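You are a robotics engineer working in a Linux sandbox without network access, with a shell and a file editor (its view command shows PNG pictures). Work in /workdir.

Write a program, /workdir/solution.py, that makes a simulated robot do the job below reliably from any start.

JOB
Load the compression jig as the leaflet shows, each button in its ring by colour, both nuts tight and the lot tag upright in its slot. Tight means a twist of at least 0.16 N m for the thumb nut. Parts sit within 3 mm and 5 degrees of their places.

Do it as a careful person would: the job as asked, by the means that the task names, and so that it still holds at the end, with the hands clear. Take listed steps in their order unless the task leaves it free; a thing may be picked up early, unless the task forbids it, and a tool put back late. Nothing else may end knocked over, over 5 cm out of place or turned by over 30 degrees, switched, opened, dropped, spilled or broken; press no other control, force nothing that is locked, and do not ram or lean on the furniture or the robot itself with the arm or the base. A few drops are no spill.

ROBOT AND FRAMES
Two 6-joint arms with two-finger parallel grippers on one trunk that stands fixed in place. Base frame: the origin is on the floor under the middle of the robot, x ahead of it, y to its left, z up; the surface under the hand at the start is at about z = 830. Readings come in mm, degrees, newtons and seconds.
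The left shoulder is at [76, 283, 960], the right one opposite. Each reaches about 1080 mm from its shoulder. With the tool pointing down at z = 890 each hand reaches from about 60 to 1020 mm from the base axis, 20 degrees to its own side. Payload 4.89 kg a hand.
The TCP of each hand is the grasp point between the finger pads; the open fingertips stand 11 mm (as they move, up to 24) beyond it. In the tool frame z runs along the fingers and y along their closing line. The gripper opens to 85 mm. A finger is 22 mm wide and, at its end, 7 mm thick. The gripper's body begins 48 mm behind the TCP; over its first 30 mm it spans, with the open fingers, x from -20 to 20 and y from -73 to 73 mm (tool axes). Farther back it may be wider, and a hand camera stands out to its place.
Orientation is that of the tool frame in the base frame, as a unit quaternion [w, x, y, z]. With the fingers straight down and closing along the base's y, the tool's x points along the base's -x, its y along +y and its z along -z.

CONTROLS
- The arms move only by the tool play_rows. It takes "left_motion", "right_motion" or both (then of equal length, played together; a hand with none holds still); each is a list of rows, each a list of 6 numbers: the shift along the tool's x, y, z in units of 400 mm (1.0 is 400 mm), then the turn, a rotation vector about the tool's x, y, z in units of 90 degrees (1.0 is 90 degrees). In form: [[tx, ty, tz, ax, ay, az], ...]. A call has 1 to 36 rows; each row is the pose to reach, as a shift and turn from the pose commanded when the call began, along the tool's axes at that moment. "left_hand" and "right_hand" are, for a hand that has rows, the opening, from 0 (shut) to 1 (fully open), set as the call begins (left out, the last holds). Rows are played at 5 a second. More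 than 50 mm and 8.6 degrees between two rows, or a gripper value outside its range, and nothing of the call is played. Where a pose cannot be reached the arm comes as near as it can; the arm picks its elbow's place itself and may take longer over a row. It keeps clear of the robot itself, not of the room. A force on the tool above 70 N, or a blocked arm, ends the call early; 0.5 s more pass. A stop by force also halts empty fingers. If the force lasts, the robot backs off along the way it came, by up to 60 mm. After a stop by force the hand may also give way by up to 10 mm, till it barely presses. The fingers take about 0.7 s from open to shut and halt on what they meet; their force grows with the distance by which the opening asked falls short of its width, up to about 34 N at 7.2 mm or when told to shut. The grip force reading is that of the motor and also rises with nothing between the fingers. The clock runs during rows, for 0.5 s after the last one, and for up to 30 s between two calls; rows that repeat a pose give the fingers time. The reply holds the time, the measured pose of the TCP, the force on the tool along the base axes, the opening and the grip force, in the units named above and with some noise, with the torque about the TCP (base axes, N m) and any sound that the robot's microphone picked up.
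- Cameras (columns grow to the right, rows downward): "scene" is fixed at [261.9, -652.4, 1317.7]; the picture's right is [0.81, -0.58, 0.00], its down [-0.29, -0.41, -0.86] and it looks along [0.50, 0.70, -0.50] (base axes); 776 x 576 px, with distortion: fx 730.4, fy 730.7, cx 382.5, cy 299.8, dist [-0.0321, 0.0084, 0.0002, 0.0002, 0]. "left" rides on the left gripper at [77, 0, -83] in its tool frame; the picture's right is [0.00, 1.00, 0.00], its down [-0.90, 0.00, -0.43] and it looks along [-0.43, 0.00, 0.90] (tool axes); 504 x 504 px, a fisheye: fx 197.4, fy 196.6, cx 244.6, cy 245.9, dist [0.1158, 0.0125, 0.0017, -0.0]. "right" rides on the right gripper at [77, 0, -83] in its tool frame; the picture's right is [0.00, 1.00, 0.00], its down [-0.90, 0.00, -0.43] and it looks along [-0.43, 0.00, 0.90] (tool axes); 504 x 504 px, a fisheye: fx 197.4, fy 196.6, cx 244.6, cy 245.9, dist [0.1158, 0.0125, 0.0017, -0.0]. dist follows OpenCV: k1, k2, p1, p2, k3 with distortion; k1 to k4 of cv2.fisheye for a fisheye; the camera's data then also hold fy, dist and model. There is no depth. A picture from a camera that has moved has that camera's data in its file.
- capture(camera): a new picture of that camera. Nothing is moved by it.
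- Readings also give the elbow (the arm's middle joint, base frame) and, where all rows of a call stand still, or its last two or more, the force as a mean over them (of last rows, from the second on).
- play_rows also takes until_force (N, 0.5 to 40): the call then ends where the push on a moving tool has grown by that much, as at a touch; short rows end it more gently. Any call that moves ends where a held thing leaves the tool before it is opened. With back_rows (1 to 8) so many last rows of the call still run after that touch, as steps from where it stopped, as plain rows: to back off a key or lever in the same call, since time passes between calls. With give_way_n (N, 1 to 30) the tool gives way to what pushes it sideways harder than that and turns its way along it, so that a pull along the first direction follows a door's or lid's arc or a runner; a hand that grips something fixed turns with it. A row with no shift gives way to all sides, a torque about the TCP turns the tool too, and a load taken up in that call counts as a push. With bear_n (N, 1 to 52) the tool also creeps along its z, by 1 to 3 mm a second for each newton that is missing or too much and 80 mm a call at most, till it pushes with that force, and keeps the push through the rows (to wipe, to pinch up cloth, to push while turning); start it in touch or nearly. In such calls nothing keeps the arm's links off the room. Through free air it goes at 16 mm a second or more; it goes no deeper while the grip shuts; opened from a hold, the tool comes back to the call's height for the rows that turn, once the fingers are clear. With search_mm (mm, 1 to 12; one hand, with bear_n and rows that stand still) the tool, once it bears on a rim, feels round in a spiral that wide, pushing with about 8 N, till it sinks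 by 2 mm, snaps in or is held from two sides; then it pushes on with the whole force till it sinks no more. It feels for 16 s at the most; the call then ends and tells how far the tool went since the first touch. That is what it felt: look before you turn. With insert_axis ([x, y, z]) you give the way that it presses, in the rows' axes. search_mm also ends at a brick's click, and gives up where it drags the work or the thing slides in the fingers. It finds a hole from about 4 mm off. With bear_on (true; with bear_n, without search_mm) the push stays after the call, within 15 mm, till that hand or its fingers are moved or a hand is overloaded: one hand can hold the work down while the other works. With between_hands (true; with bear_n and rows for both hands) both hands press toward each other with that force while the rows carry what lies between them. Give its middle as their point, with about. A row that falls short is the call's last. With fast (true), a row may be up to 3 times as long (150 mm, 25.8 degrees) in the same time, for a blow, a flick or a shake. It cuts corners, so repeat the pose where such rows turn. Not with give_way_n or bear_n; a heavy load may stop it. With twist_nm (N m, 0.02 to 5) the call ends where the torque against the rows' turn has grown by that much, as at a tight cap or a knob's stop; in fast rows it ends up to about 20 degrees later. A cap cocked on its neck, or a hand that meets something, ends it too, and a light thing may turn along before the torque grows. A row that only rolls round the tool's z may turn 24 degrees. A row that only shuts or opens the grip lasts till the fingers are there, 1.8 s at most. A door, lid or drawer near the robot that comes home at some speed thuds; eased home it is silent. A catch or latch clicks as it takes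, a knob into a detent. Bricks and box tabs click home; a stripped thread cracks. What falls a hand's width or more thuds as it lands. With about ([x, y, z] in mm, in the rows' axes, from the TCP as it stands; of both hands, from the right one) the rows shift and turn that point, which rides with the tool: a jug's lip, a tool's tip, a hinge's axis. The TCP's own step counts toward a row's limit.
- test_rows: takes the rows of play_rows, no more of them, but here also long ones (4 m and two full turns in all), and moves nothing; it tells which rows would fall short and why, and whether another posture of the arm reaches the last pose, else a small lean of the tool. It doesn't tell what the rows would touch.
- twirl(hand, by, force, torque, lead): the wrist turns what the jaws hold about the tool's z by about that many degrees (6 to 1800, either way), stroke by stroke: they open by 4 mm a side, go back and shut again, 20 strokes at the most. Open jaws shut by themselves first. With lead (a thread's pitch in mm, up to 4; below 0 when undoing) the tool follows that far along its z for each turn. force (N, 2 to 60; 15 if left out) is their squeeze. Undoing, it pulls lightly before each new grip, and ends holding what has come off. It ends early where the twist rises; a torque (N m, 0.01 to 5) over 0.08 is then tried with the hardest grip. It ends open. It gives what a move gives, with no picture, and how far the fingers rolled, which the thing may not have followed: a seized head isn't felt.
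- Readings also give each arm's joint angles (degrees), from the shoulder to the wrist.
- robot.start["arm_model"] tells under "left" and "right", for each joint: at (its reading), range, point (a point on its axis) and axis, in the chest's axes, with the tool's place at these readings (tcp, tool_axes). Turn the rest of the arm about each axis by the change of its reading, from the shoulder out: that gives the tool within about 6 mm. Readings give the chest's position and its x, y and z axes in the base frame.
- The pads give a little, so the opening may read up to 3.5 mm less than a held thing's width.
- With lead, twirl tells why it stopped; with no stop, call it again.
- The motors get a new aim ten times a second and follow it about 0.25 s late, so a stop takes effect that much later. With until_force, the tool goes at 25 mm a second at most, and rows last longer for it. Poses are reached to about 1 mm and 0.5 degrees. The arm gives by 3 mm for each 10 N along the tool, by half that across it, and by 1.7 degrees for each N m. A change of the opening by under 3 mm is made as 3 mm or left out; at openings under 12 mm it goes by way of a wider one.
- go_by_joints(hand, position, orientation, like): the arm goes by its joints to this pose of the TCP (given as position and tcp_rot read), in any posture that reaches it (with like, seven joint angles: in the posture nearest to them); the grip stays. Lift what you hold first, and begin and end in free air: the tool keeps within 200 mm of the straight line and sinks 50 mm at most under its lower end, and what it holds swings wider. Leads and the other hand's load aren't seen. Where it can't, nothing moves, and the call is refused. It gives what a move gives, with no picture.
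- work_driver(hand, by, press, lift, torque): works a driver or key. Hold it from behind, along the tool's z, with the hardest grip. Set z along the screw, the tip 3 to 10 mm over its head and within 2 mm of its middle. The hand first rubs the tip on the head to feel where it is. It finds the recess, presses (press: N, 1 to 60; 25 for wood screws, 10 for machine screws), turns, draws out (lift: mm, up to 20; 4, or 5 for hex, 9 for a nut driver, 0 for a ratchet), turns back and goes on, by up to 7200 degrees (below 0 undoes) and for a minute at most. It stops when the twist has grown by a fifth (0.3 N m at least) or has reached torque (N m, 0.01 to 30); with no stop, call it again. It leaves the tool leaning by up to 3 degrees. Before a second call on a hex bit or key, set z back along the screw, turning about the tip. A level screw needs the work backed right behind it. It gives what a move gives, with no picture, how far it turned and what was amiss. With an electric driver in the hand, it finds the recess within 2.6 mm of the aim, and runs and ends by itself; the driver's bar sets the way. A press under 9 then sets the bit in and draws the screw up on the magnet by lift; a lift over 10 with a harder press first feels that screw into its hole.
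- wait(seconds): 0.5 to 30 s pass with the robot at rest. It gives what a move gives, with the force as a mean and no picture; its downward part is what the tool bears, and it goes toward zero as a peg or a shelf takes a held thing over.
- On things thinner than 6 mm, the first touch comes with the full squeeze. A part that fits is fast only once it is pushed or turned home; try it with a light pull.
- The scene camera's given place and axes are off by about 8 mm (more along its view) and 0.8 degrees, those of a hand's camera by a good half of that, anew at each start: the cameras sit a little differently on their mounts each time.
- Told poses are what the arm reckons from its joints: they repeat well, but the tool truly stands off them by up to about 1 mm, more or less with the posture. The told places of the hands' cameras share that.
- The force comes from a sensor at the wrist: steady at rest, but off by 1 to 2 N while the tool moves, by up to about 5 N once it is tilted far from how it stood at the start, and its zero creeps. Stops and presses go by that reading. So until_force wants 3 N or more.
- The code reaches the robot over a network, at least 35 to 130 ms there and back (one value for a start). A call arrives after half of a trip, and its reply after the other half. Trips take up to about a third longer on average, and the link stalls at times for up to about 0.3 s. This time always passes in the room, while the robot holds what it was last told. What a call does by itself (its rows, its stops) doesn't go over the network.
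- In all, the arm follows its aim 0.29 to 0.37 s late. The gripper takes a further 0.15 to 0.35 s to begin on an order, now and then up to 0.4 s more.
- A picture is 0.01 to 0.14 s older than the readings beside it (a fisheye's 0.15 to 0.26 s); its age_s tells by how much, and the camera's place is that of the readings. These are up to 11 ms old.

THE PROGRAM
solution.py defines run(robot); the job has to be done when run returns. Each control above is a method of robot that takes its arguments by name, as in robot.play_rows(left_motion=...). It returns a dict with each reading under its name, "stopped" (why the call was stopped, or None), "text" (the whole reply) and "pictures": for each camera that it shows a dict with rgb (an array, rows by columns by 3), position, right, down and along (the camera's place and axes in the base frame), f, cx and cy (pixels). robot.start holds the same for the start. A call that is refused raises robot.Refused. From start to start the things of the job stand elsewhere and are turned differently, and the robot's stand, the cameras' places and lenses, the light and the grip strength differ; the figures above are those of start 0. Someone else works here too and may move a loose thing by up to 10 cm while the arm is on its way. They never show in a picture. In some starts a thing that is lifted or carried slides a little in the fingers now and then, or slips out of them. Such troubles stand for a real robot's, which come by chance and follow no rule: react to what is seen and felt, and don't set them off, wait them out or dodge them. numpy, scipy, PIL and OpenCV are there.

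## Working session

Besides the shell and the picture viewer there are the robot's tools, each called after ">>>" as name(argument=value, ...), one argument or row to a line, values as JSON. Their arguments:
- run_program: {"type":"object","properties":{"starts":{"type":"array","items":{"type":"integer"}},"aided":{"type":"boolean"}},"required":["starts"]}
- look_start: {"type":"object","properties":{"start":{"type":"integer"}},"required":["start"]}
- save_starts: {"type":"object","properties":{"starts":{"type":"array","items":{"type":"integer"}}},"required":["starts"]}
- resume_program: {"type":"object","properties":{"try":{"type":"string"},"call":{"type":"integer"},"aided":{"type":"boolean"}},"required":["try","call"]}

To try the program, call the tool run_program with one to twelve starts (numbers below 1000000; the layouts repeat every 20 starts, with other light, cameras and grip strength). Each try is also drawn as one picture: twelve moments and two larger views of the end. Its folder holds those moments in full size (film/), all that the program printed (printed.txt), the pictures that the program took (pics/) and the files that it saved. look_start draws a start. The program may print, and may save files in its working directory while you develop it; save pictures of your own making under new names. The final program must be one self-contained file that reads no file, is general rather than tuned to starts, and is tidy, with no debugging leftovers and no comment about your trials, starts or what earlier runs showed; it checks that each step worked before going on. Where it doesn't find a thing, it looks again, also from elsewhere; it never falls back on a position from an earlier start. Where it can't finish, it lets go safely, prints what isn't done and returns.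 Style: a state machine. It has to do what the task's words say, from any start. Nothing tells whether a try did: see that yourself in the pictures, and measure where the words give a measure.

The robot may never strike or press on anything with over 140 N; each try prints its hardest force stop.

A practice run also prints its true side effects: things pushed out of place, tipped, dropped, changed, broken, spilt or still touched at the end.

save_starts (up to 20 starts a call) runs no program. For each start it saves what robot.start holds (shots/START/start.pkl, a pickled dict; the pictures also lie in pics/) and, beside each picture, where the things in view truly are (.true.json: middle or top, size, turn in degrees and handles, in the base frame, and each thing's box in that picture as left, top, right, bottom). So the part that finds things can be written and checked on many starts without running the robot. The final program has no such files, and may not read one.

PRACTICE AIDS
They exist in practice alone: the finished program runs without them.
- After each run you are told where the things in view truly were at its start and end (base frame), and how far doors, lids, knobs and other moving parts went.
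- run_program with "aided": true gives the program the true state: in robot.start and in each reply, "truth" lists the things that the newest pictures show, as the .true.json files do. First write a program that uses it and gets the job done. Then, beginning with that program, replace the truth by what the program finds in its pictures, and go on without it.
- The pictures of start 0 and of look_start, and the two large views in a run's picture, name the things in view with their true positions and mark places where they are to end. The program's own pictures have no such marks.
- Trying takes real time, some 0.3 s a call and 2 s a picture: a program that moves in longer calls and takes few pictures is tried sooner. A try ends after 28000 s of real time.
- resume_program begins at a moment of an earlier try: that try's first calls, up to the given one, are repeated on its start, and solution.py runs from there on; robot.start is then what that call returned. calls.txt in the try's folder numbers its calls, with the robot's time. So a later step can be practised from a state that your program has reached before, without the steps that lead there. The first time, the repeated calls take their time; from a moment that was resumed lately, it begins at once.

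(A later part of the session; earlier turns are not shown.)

```bash
cd /workdir && wc -l dev/src/*.py && cat dev/build.sh
```

```text
  119 dev/src/a_geometry.py
  148 dev/src/b_models.py
  234 dev/src/c_vision.py
  109 dev/src/d_find.py
  239 dev/src/e_round.py
  177 dev/src/f_bench.py
  164 dev/src/g_hand.py
  503 dev/src/h_job.py
 1693 total
#!/bin/bash
# build.sh -> solution.py with dev hooks; build.sh final -> without
cd /workdir/dev; cat src/*.py > sol.py
if [ "$1" = final ]; then cp sol.py ../solution.py; else cat sol.py hook.py > ../solution.py; fi
python -m pyflakes sol.py 2>/dev/null || python -c "import sol"
```

```bash
cd /workdir && cat dev/src/h_job.py
```

```text
# ----------------------------------------------------------------- the job

class State(Enum):
    SURVEY = auto()
    NEXT = auto()
    FIND = auto()
    SEARCH = auto()
    PICK = auto()
    SET_ASIDE = auto()
    HAND_OVER = auto()
    CARRY = auto()
    FIT = auto()
    TIGHTEN = auto()
    REGRIP = auto()
    UNSCREW = auto()
    CHECK = auto()
    RECOVER = auto()
    FINISH = auto()
    DONE = auto()


# How often one step may enter a state before the job is given up.
PATIENCE = {State.SURVEY: 3, State.FIND: 40, State.SEARCH: 6, State.PICK: 12, State.CARRY: 14,
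            State.REGRIP: 5, State.UNSCREW: 3, State.CHECK: 14, State.RECOVER: 14}


class Job:
    """The state machine; each state is the method of its name and gives the next state."""

    def __init__(self, robot):
        self.robot = robot
        self.hands = [Hand(robot, "left"), Hand(robot, "right")]
        self.hand = self.hands[0]
        self.bench = Bench()
        self.steps = leaflet()
        self.visits = Counter()
        self.step = None
        self.part = None      # the sighting of the part in work
        self.views = []       # the close views of that part
        self.blocked = []     # grasps that have failed on it
        self.held = None      # its pose in the tool's frame, while it is held
        self.lost_at = None   # where a part was last known to be

    def run(self):
        state = State.SURVEY
        while state is not State.DONE:
            self.visits[self.step, state] += 1
            if self.visits[self.step, state] > PATIENCE.get(state, np.inf):
                print(f"{self.step or 'survey'}: giving up at {state.name}")
                state = State.FINISH
            try:
                state = getattr(self, state.name.lower())()
            except (Setback, self.robot.Refused) as setback:
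                print(f"{self.step or 'survey'}: {setback}")
                state = State.RECOVER

    # The states.

    def survey(self):
        """Look over the bench, calibrate both cameras and take stock."""
        bench = self.bench
        bench.views, ringed = [], []
        for hand in self.hands:
            views, seen = self.sweep(self.use(hand), 50 * (self.visits[None, State.SURVEY] - 1))
            bench.views += views
            ringed += seen
        ringed = sorted(distinct(ringed, 40), key=lambda part: (part.kind is PLATEN, part.middle[0]))
        for hand in reversed(self.hands):
            for part in ringed:
                wanted = not hand.eye.calibrated or part.kind is JIG and bench.jig is None
                if wanted and hand.reaches(Pose.downward(*part.middle[:2], POST_TOP + 40)):
                    self.calibrate_on(self.use(hand), part)
            if not hand.eye.calibrated:
                raise Setback(f"the {hand.name} camera could not be calibrated")
        if bench.jig is None:
            raise Setback("the jig was not found")
        self.take_stock(bench.views)
        bench.measure()
        return State.NEXT

    def next(self):
        to_do = [step for step in self.steps if step not in self.bench.done]
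        if not to_do:
            return State.FINISH
        self.step = to_do[0]
        self.bench.deck = self.step.floor
        self.blocked = []
        return State.FIND

    def find(self):
        """Take a close look at the most promising sighting of the part that is needed."""
        bench = self.bench
        plans = [(part, self.plan(part, self.hands)) for part in bench.stock if self.needed(part)]
        plans = [(part, plan) for part, plan in plans if plan]
        if not plans:
            return State.SEARCH
        guess, plan = max(plans, key=lambda entry: entry[0].score + 0.2 * entry[1].direct + bench.astray(entry[0]))
        plain = guess.score > 0.45 and guess.level
        self.views = self.use(plan.hand).look_around(guess.middle, (-50, 50) if plain else (-90, -30, 30, 90))
        bench.forget(guess.middle)
        self.part = self.identify(self.views, guess)
        if self.part is None or self.part.score < 0.21:
            if guess.score > 0.3:
                self.lost_at = guess.middle
            return State.FIND
        bench.note([self.part])
        ready = self.part in bench.stock and self.needed(self.part) and self.plan(self.part, [self.hand])
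        return State.PICK if ready else State.FIND

    def search(self):
        """Look again for what is missing: first where it was lost, then everywhere."""
        views = []
        if self.lost_at is not None:
            hand = self.use(self.nearest_hands(self.lost_at)[0])
            x, y = min(self.lost_at[0], self.bench.back - 40), self.lost_at[1]
            self.lost_at = None
            for dx, dy, yaw in ((-60, -10, 90), (40, -10, 90), (40, 0, 0), (40, 10, -90), (-60, 10, -90)):
                views.append(hand.look_from((x + dx, y + dy), LOOKOUT - 30, yaw))
        else:
            for hand in self.hands:
                views += self.sweep(self.use(hand), 55 * self.visits[self.step, State.SEARCH] % 160 - 40)[0]
        self.bench.tumbled = True
        self.take_stock(views)
        return State.NEXT

    def pick(self):
        """Come down over the part and take it."""
        hand, part = self.hand, self.part
        grasp = self.plan(part, [hand]).grasp
        hand.travel(grasp.at_height(OVERHEAD), grasp_opening(part.kind), settle=1)
        self.blocked.append(grasp)
        hand.feel(grasp, settle=2)
        short = np.linalg.norm(hand.pose.p - grasp.p) > 2.8
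        depth = -part.pose.local(hand.pose.apply((0, 0, finger_reach(hand.opening))))[2]
        if short and (part.kind is not PLATEN or depth < 3):
            raise Setback("something is in the way of the fingers")
        self.bench.forget(part.middle)
        self.held = in_tool(hand.pose, part)
        self.held.p[1] = 0.0
        if short or part.kind is FALLEN_TAG:
            hand.pinch()
        else:
            hand.grip(0)
        if not hand.grips(part.kind):
            raise Setback("the part is not between the fingers")
        self.lift()
        self.blocked = []
        square = hand.holds(part.kind) and (part.level or part.kind in (PLATEN, TAG))
        if not (square and self.direct(hand, part, self.held)):
            return State.SET_ASIDE
        return State.HAND_OVER if part.kind is FALLEN_TAG or part.upturned else State.CARRY

    def set_aside(self):
        """Put the held part down, to be taken afresh: flat, and where both hands can get it."""
        hand, kind = self.hand, self.part.kind
        spot = self.part.pose if kind in (PLATEN, TAG) else self.resting_place(kind)
        if kind.round:
            lean = wrap(np.degrees(np.arctan2(self.held.R[0, 2], -self.held.R[2, 2])), 180)
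            most = 35 if abs(lean) > 55 else 25
            tool = Pose.downward(0, 0, 0) @ Pose(R=turn((0, np.clip(lean, -most, most), 0)))
            goal = tool.shifted(spot.p - UP * kind.rim / 2 - (tool @ self.held).apply((0, 0, -kind.rim / 2)))
        else:
            ways = (spot,) if kind is FALLEN_TAG else (spot, spot @ HALF_TURN)
            goal = min((way @ self.held.inverse() for way in ways),
                       key=lambda pose: abs(wrap(pose.yaw - hand.pose.yaw)))
        hand.travel(goal.at_height(self.carrying_height()), settle=0)
        if not hand.feel(goal.shifted(-8 * UP)):
            raise Setback("the part has not touched down")
        self.let_go()
        self.bench.note([Sighting(kind, spot, 1, self.part.colour)])
        return State.FIND

    def hand_over(self):
        """Pass a fallen tag or an upturned nut to the other hand, which takes it by its top."""
        giver, taker, kind = self.hand, self.partner(self.hand), self.step.kind
        spot = self.resting_place(kind)
        meeting = np.array([max(self.bench.front + 60, 520), 0, BENCH + 210])
        lean = (FACE_TO_FACE if kind is NUT else 45) * taker.side
        top = self.held.apply((FALLEN_TAG.length / 2, 0, -1)) if kind is TAG else self.held.p
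        offer = Pose(meeting, turn((lean, 0, 0))) @ Pose.downward(0, 0, 0, 90 * taker.side) @ Pose(-top)
        take = Pose(meeting, turn((-lean, 0, 0))) @ plain_hold(kind).inverse()
        back = Pose((0, 0, -70))
        giver.travel(Pose.downward(*offer.p, 90 * taker.side), settle=0)
        giver.move(offer, settle=3)
        taker.travel(Pose.downward(*(take @ back).p), grasp_opening(kind), settle=0)
        taker.move(take @ back, settle=3)
        taker.feel(take.shifted(giver.pose.apply(top) - meeting), settle=2)
        taker.grip(0)
        if taker.holds(kind):
            self.hand, self.part, self.held = taker, Sighting(kind, spot, 1), plain_hold(kind)
        self.partner(self.hand).grip(55)
        for hand in (taker, giver):
            hand.move(hand.pose @ back, settle=0)
        for hand, yaw in ((taker, 0), (giver, 90 * taker.side)):
            hand.move(Pose.downward(*hand.pose.p, yaw), settle=0)
        self.use(self.hand)
        return State.CARRY if self.hand is taker and self.seating(taker, self.held) else State.SET_ASIDE

    def carry(self):
        """Bring the part over its seat, and see how it is held and where the jig is."""
        hand, kind = self.hand, self.part.kind
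        over = self.seating(hand, self.held).at_height(self.carrying_height())
        if kind is PLATEN:  # straight over the jig it would hide it
            over = over @ Pose((0, np.copysign(30, over.local(hand.shoulder)[1]), 0))
        hand.travel(over)
        view = hand.look()
        if kind is not TAG:
            seen = locate_held(view, kind, self.held)
            self.held = in_tool(view.tool, seen, level=seen.pose.tilt < 12)
            if seen.pose.tilt >= 12:
                return State.SET_ASIDE
        if not self.track_jig([view]):
            self.relocate_jig()
        return State.FIT if hand.holds(kind) and self.seating(hand, self.held) else State.SET_ASIDE

    def fit(self):
        """Lower the part into its seat; where it meets a rim, let it find its way in."""
        hand, step = self.hand, self.step
        goal = self.seating(hand, self.held)
        rim = {BUTTON: step.floor, TAG: SLOT_TOP}.get(step.kind, POST_TOP) - step.floor
        home = NUT_TRAVEL if step.kind is NUT else 0.0
        hand.move(goal.at_height(self.carrying_height()))
        if step.kind is TAG:
            self.lead_in(goal)
        hand.feel(goal.shifted(-9 * UP))
        for options, over in (({"give_way_n": 3}, home), ({"search_mm": 4}, rim - 4), ({"give_way_n": 3}, home)):
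            if step.kind is not BUTTON and max(over, home) + 1.5 < hand.pose.p[2] - goal.p[2] < rim + 10:
                hand.press(8, **options)
                hand.feel(hand.pose.at_height(goal.p[2] - 9))
        short, aside = hand.pose.p[2] - goal.p[2] - home, gap(hand.pose.p, goal.p)
        if abs(short) > (10 if step.kind is TAG else 7) or aside > 5:
            raise Setback(f"the part stops {short:.0f} mm over its seat and {aside:.0f} mm beside it")
        if step.kind is NUT:
            if not hand.catch_thread():
                raise Setback("the nut has not caught its thread")
            self.held = None
            return State.TIGHTEN
        felt = step.kind is SPACER and hand.holds(SPACER) and abs(short) < 3  # the post must be in its bore
        self.let_go()
        if felt:
            self.bench.complete(step)
        return State.NEXT if felt else State.CHECK

    def tighten(self):
        """Run the nut down its post until it takes the full twist."""
        hand = self.hand
        post = hand.pose.p
        for _ in range(5):
            if hand.twirl(720) or not hand.grips(NUT):
                hand.rise(OVERHEAD)
                return State.CHECK
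            hand.move(Pose.downward(*post[:2], hand.pose.p[2]))
        print(f"{self.step}: it does not come tight")
        return State.UNSCREW

    def regrip(self):
        """Go back to a nut that stands high on its post: to run it down, or failing that to take it off."""
        grasp = grasp_pose(self.part, 0)
        self.hand.travel(grasp.at_height(OVERHEAD), grasp_opening(NUT))
        self.hand.feel(grasp)
        return State.TIGHTEN if self.visits[self.step, State.REGRIP] % 2 else State.UNSCREW

    def unscrew(self):
        """Take the nut between the fingers off its post, to be put on afresh."""
        hand = self.hand
        post = hand.pose.p
        for _ in range(5):
            if hand.twirl(-720):
                self.held = plain_hold(NUT)
                return State.RECOVER
            hand.move(Pose.downward(*post[:2], hand.pose.p[2]))
        print(f"{self.step}: it does not come off")
        return State.FINISH

    def check(self):
        """See that the part sits where it belongs, and that the buttons beside it still do."""
        bench, step = self.bench, self.step
        yaws = tag_yaws(bench.jig) if step.kind is TAG else (-40, 40)
        views = self.hand.look_around(bench.jig.p if step.kind is BUTTON else (bench.jig @ step.seat).p, yaws)
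        if not self.track_jig(views) and self.relocate_jig() > 5:
            return State.CHECK
        bench.complete(step)
        following = State.NEXT
        to_see = bench.buttons(step.floor) if step.kind is BUTTON else [step]
        while to_see:
            other = to_see.pop()
            seat = bench.jig @ other.seat
            seen = locate_seated(views, other.kind, seat)
            there = seen.score > (0.19 if other.kind is SPACER else 0.25)
            if there and sits_right(seen, seat):
                continue
            print(f"{other}: it does not sit right")
            bench.done.remove(other)
            if not there:
                self.lost_at, following = seat.p, State.SEARCH
                to_see += bench.buttons(other.floor - BUTTON.height) if other.kind is PLATEN else []
            elif other.kind is NUT:
                self.part, following = seen, State.REGRIP
            else:
                bench.note([Sighting(other.kind, seen.pose, 1, other.colour)])
        return following

    def recover(self):
        """Get the hand clear, with or without its part, and look for a part that has got away."""
        hand = self.hand
        if self.step is None:
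            hand.rise(LOOKOUT)
            return State.SURVEY
        if self.held is None:
            hand.rise(OVERHEAD)
            return State.FIND
        hand.grip(0)
        if not hand.grips(self.part.kind):
            self.let_go()  # the fingers may have shut on something else
            if self.bench.on_jig(hand.pose.p, 20):
                return State.CHECK
            self.lost_at = hand.pose.p
            return State.SEARCH
        self.use(hand)
        self.lift()
        upright = self.part.kind is self.step.kind and self.part.level and not self.part.upturned
        again = self.visits[self.step, State.RECOVER] % 2 and upright and self.seating(hand, self.held)
        return State.CARRY if again else State.SET_ASIDE

    def finish(self):
        """Put down what is still held, get the hands clear and tell what is left undone."""
        actions = [self.set_aside] if self.held is not None else []
        for action in actions + [hand.park for hand in self.hands]:
            try:
                action()
            except (Setback, self.robot.Refused) as setback:
                print(f"While clearing away: {setback}")
        for step in self.steps:
            if step not in self.bench.done:
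                print(f"Not done: {step}")
        return State.DONE

    # Looking.

    def sweep(self, hand, offset):
        """Views over this hand's half of the bench, and the jig and platens in them."""
        views, ringed = [], []
        rows, places = [500, 690], [470, 310, 150, -10]
        for x in rows:
            for y in places:
                views.append(hand.look_from((x, hand.side * (y + offset)), LOOKOUT, -90 * hand.side))
                ringed += ringed_parts(views[-1])
            places.reverse()
            farthest = max((part.middle[0] for part in ringed), default=0)
            if len(rows) == 2 and x == rows[-1] and farthest > x + 70:
                rows.append(farthest - 10)
        return views, ringed

    def calibrate_on(self, hand, part):
        x, y, _ = part.middle
        views = [hand.look_from((x + dx, y + dy), OVERHEAD + dz, yaw) for dx, dy, dz, yaw in (
            (0, 0, 0, -85), (0, 0, 0, 0), (0, 0, 0, 85), (-40, 40, 40, 30), (-40, -40, -20, -30))]
        top = BASE_TOP if part.kind is JIG else TRAY + 16
        pose = calibrate(views, part.kind, Pose.level(x, y, top, part.pose.yaw))
        if pose and part.kind is JIG:
            self.bench.jig = face_slot(views, pose)

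    def take_stock(self, views):
        bench = self.bench
        ringed = distinct([part for view in views for part in ringed_parts(view)], 40)
        bench.note(part for part in ringed if part.kind is PLATEN and gap(part.middle, bench.jig.p) > 10)
        bench.note(loose_parts(views, bench.rests))

    def identify(self, views, guess):
        """What these views show at the place of an earlier sighting."""
        if guess.kind is PLATEN:
            pose = align(views, PLATEN.outline, guess.pose, (LOOSE, LOOSE, 10, 3, 3, LOOSE), (5, 3, 2, 1.5))
            score = min(support([view], PLATEN.outline, pose) for view in views)
            return Sighting(PLATEN, pose, score) if score > 0.72 else None
        slot = self.bench.jig @ self.steps[-1].seat
        if guess.kind is TAG and gap(guess.middle, slot.p) < 20:
            return locate_seated(views, TAG, slot)
        if guess.kind.round:
            return identify_round(views, guess.middle, self.bench.rests, within=12)
        return identify_tag(views, guess.middle, self.bench.rests, guess.kind)

    def track_jig(self, views):
        """Whether the jig still stands where it did; several views also follow its creep."""
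        bench = self.bench
        for view in views:
            if self.step.floor > BASE_TOP or self.step.kind is TAG:
                view.cover(bench.jig.at_height(max(self.step.floor, POST_TOP - 12)), PLATEN)
            if self.held is not None:
                view.cover(view.tool @ self.held, self.part.kind)
        shifts = level_grid((0, 0), 30, 30, 0, 1.5).reshape(-1, 3)
        scores = np.mean([view.match(LOADED_JIG.outline, bench.jig, shifts) for view in views], axis=0)
        there = scores.max() > 0.45 and np.linalg.norm(shifts[scores.argmax()]) < 2.5
        if there and len(views) > 1:
            bench.jig = align(views, LOADED_JIG.outline, bench.jig, (0.3, 0.3, 0.01, 0.01, 0.01, 0.2), (2, 1.5))
        for view in views:
            view.covers.clear()
        return there

    def relocate_jig(self):
        """Look at the jig from both sides, past what the hand holds; gives how far it has been moved."""
        before = self.bench.jig
        opening = 85 if self.held is None else None
        views = [self.hand.look_from(before.p + (0, y, 0), LOOKOUT - 30, 0, opening) for y in (-130, 130)]
        if not self.track_jig(views):
            places = level_grid((0, 0), 100, 100, 0, 20).reshape(-1, 3)
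            poses = [before @ Pose.level(*place, yaw) for place in places for yaw in range(-40, 41, 4)]
            self.bench.jig = locate(views, LOADED_JIG, poses, 10).pose.at_height(BASE_TOP)
            if not self.track_jig(views):
                self.bench.jig = before
                raise Setback("the jig is not to be seen")
        return gap(before.p, self.bench.jig.p)

    # Planning and handling.

    def partner(self, hand):
        return self.hands[1 - self.hands.index(hand)]

    def use(self, hand):
        """Work with this hand, the other one being out of its way."""
        self.partner(hand).park()
        self.hand = hand
        return hand

    def nearest_hands(self, point):
        return sorted(self.hands, key=lambda hand: gap(hand.shoulder, point))

    def needed(self, part):
        """Whether it is the step's part, or stands so steeply that it has to be laid flat to tell."""
        steep = part.pose.tilt > 50 and part.score > 0.21
        return steep or (part.kind.name, part.colour) == (self.step.kind.name, self.step.colour)

    def carrying_height(self):
        """The TCP's height at which the held part clears the jig."""
        return POST_TOP + 16 + self.part.kind.height + self.held.p[2]

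    def seating(self, hand, held):
        """The tool's pose that has a part held like this in its seat, if the hand gets there."""
        seat = self.bench.jig @ self.step.seat
        seats = [Pose(seat.p)] if self.step.kind is NUT else [seat, seat @ HALF_TURN]
        poses = [seat @ held.inverse() for seat in seats]
        lift = (POST_TOP + 16 - self.step.floor) * UP
        poses = [pose for pose in poses if abs(pose.yaw) < YAW_LIMIT and hand.reaches(pose.shifted(lift))]
        return min(poses, key=lambda pose: abs(pose.yaw), default=None)

    def direct(self, hand, part, held):
        """Whether a part that is held like this gets to its seat without being put down."""
        if part.kind is FALLEN_TAG:
            return held.R[0, 0] < 0 and self.seating(self.partner(hand), plain_hold(TAG)) is not None
        return part.upturned or self.seating(hand, held) is not None

    def plan(self, part, hands):
        """How one of these hands can take a part, if possible in a direct way."""
        options = [grasp for grasp in grasps(part, self.views, self.bench.tall_things())
                   if not any(gap(grasp.p, failed.p) < 2 and abs(wrap(grasp.yaw - failed.yaw, 180)) < 12
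                              for failed in self.blocked)]
        hands = [hand for hand in self.nearest_hands(part.middle) if hand in hands]
        able = [(hand, grasp) for grasp in options for hand in hands if hand.reaches(grasp.shifted(30 * UP))]
        for hand, grasp in able:
            if self.direct(hand, part, in_tool(grasp, part, level=True)):
                return Plan(hand, grasp, True)
        return Plan(*able[0], False) if able else None

    def resting_place(self, kind):
        """A clear spot for a part near the hand, if possible in reach of the other hand too."""
        spots = self.bench.clear_spots(kind, self.hand.pose.p)
        for hands in (self.hands, [self.hand]):
            for spot in spots:
                if all(hand.spare_reach(Pose.downward(*spot.p[:2], OVERHEAD)) > 30 for hand in hands):
                    return spot
        raise Setback("there is no room to lay the part down")

    def lead_in(self, goal):
        """Put one corner of the tag into the slot, bring it to the slot's end, and stand the tag up there."""
        def tool(along, high, angle, slid=0.0):
            offset = Pose((along, 0, high + slid))
            return goal @ self.held @ offset @ cocked(angle, slid) @ self.held.inverse()

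        hand = self.hand
        end = min((-1, 1), key=lambda end: tool(0, 0, 10 * end).tilt + 90 * (not hand.reaches(tool(0, 30, 10 * end))))
        hand.move(tool(-4 * end, 30, 10 * end), settle=0)
        dipped = tool(-4 * end, 8, 10 * end)
        slid = hand.pose.p[2] - dipped.p[2] + 2 if hand.feel(dipped) else 0.0
        path = ((-4, 10), (-1, 10), (1.6, 10), (1.6, 10), (1.8, 7), (2, 4), (2.3, 1), (2.3, 1), (0, 0), (0, 0))
        hand.play([tool(along * end, 8, angle * end, slid) for along, angle in path])

    def lift(self):
        """Raise the held part; off the jig slowly, so as to let go of what is stuck there."""
        hand, height = self.hand, self.carrying_height()
        if self.bench.on_jig(hand.pose.p) and hand.pose.p[2] < height - 5:
            if hand.move(hand.pose.at_height(height), until_force=10):
                self.let_go()
                raise Setback("the part is stuck on the jig")
        hand.rise(height)

    def let_go(self):
        hand = self.hand
        hand.grip(self.part.kind.width + 11)
        self.held = None
        hand.rise(OVERHEAD)


def run(robot):
    Job(robot).run()
```

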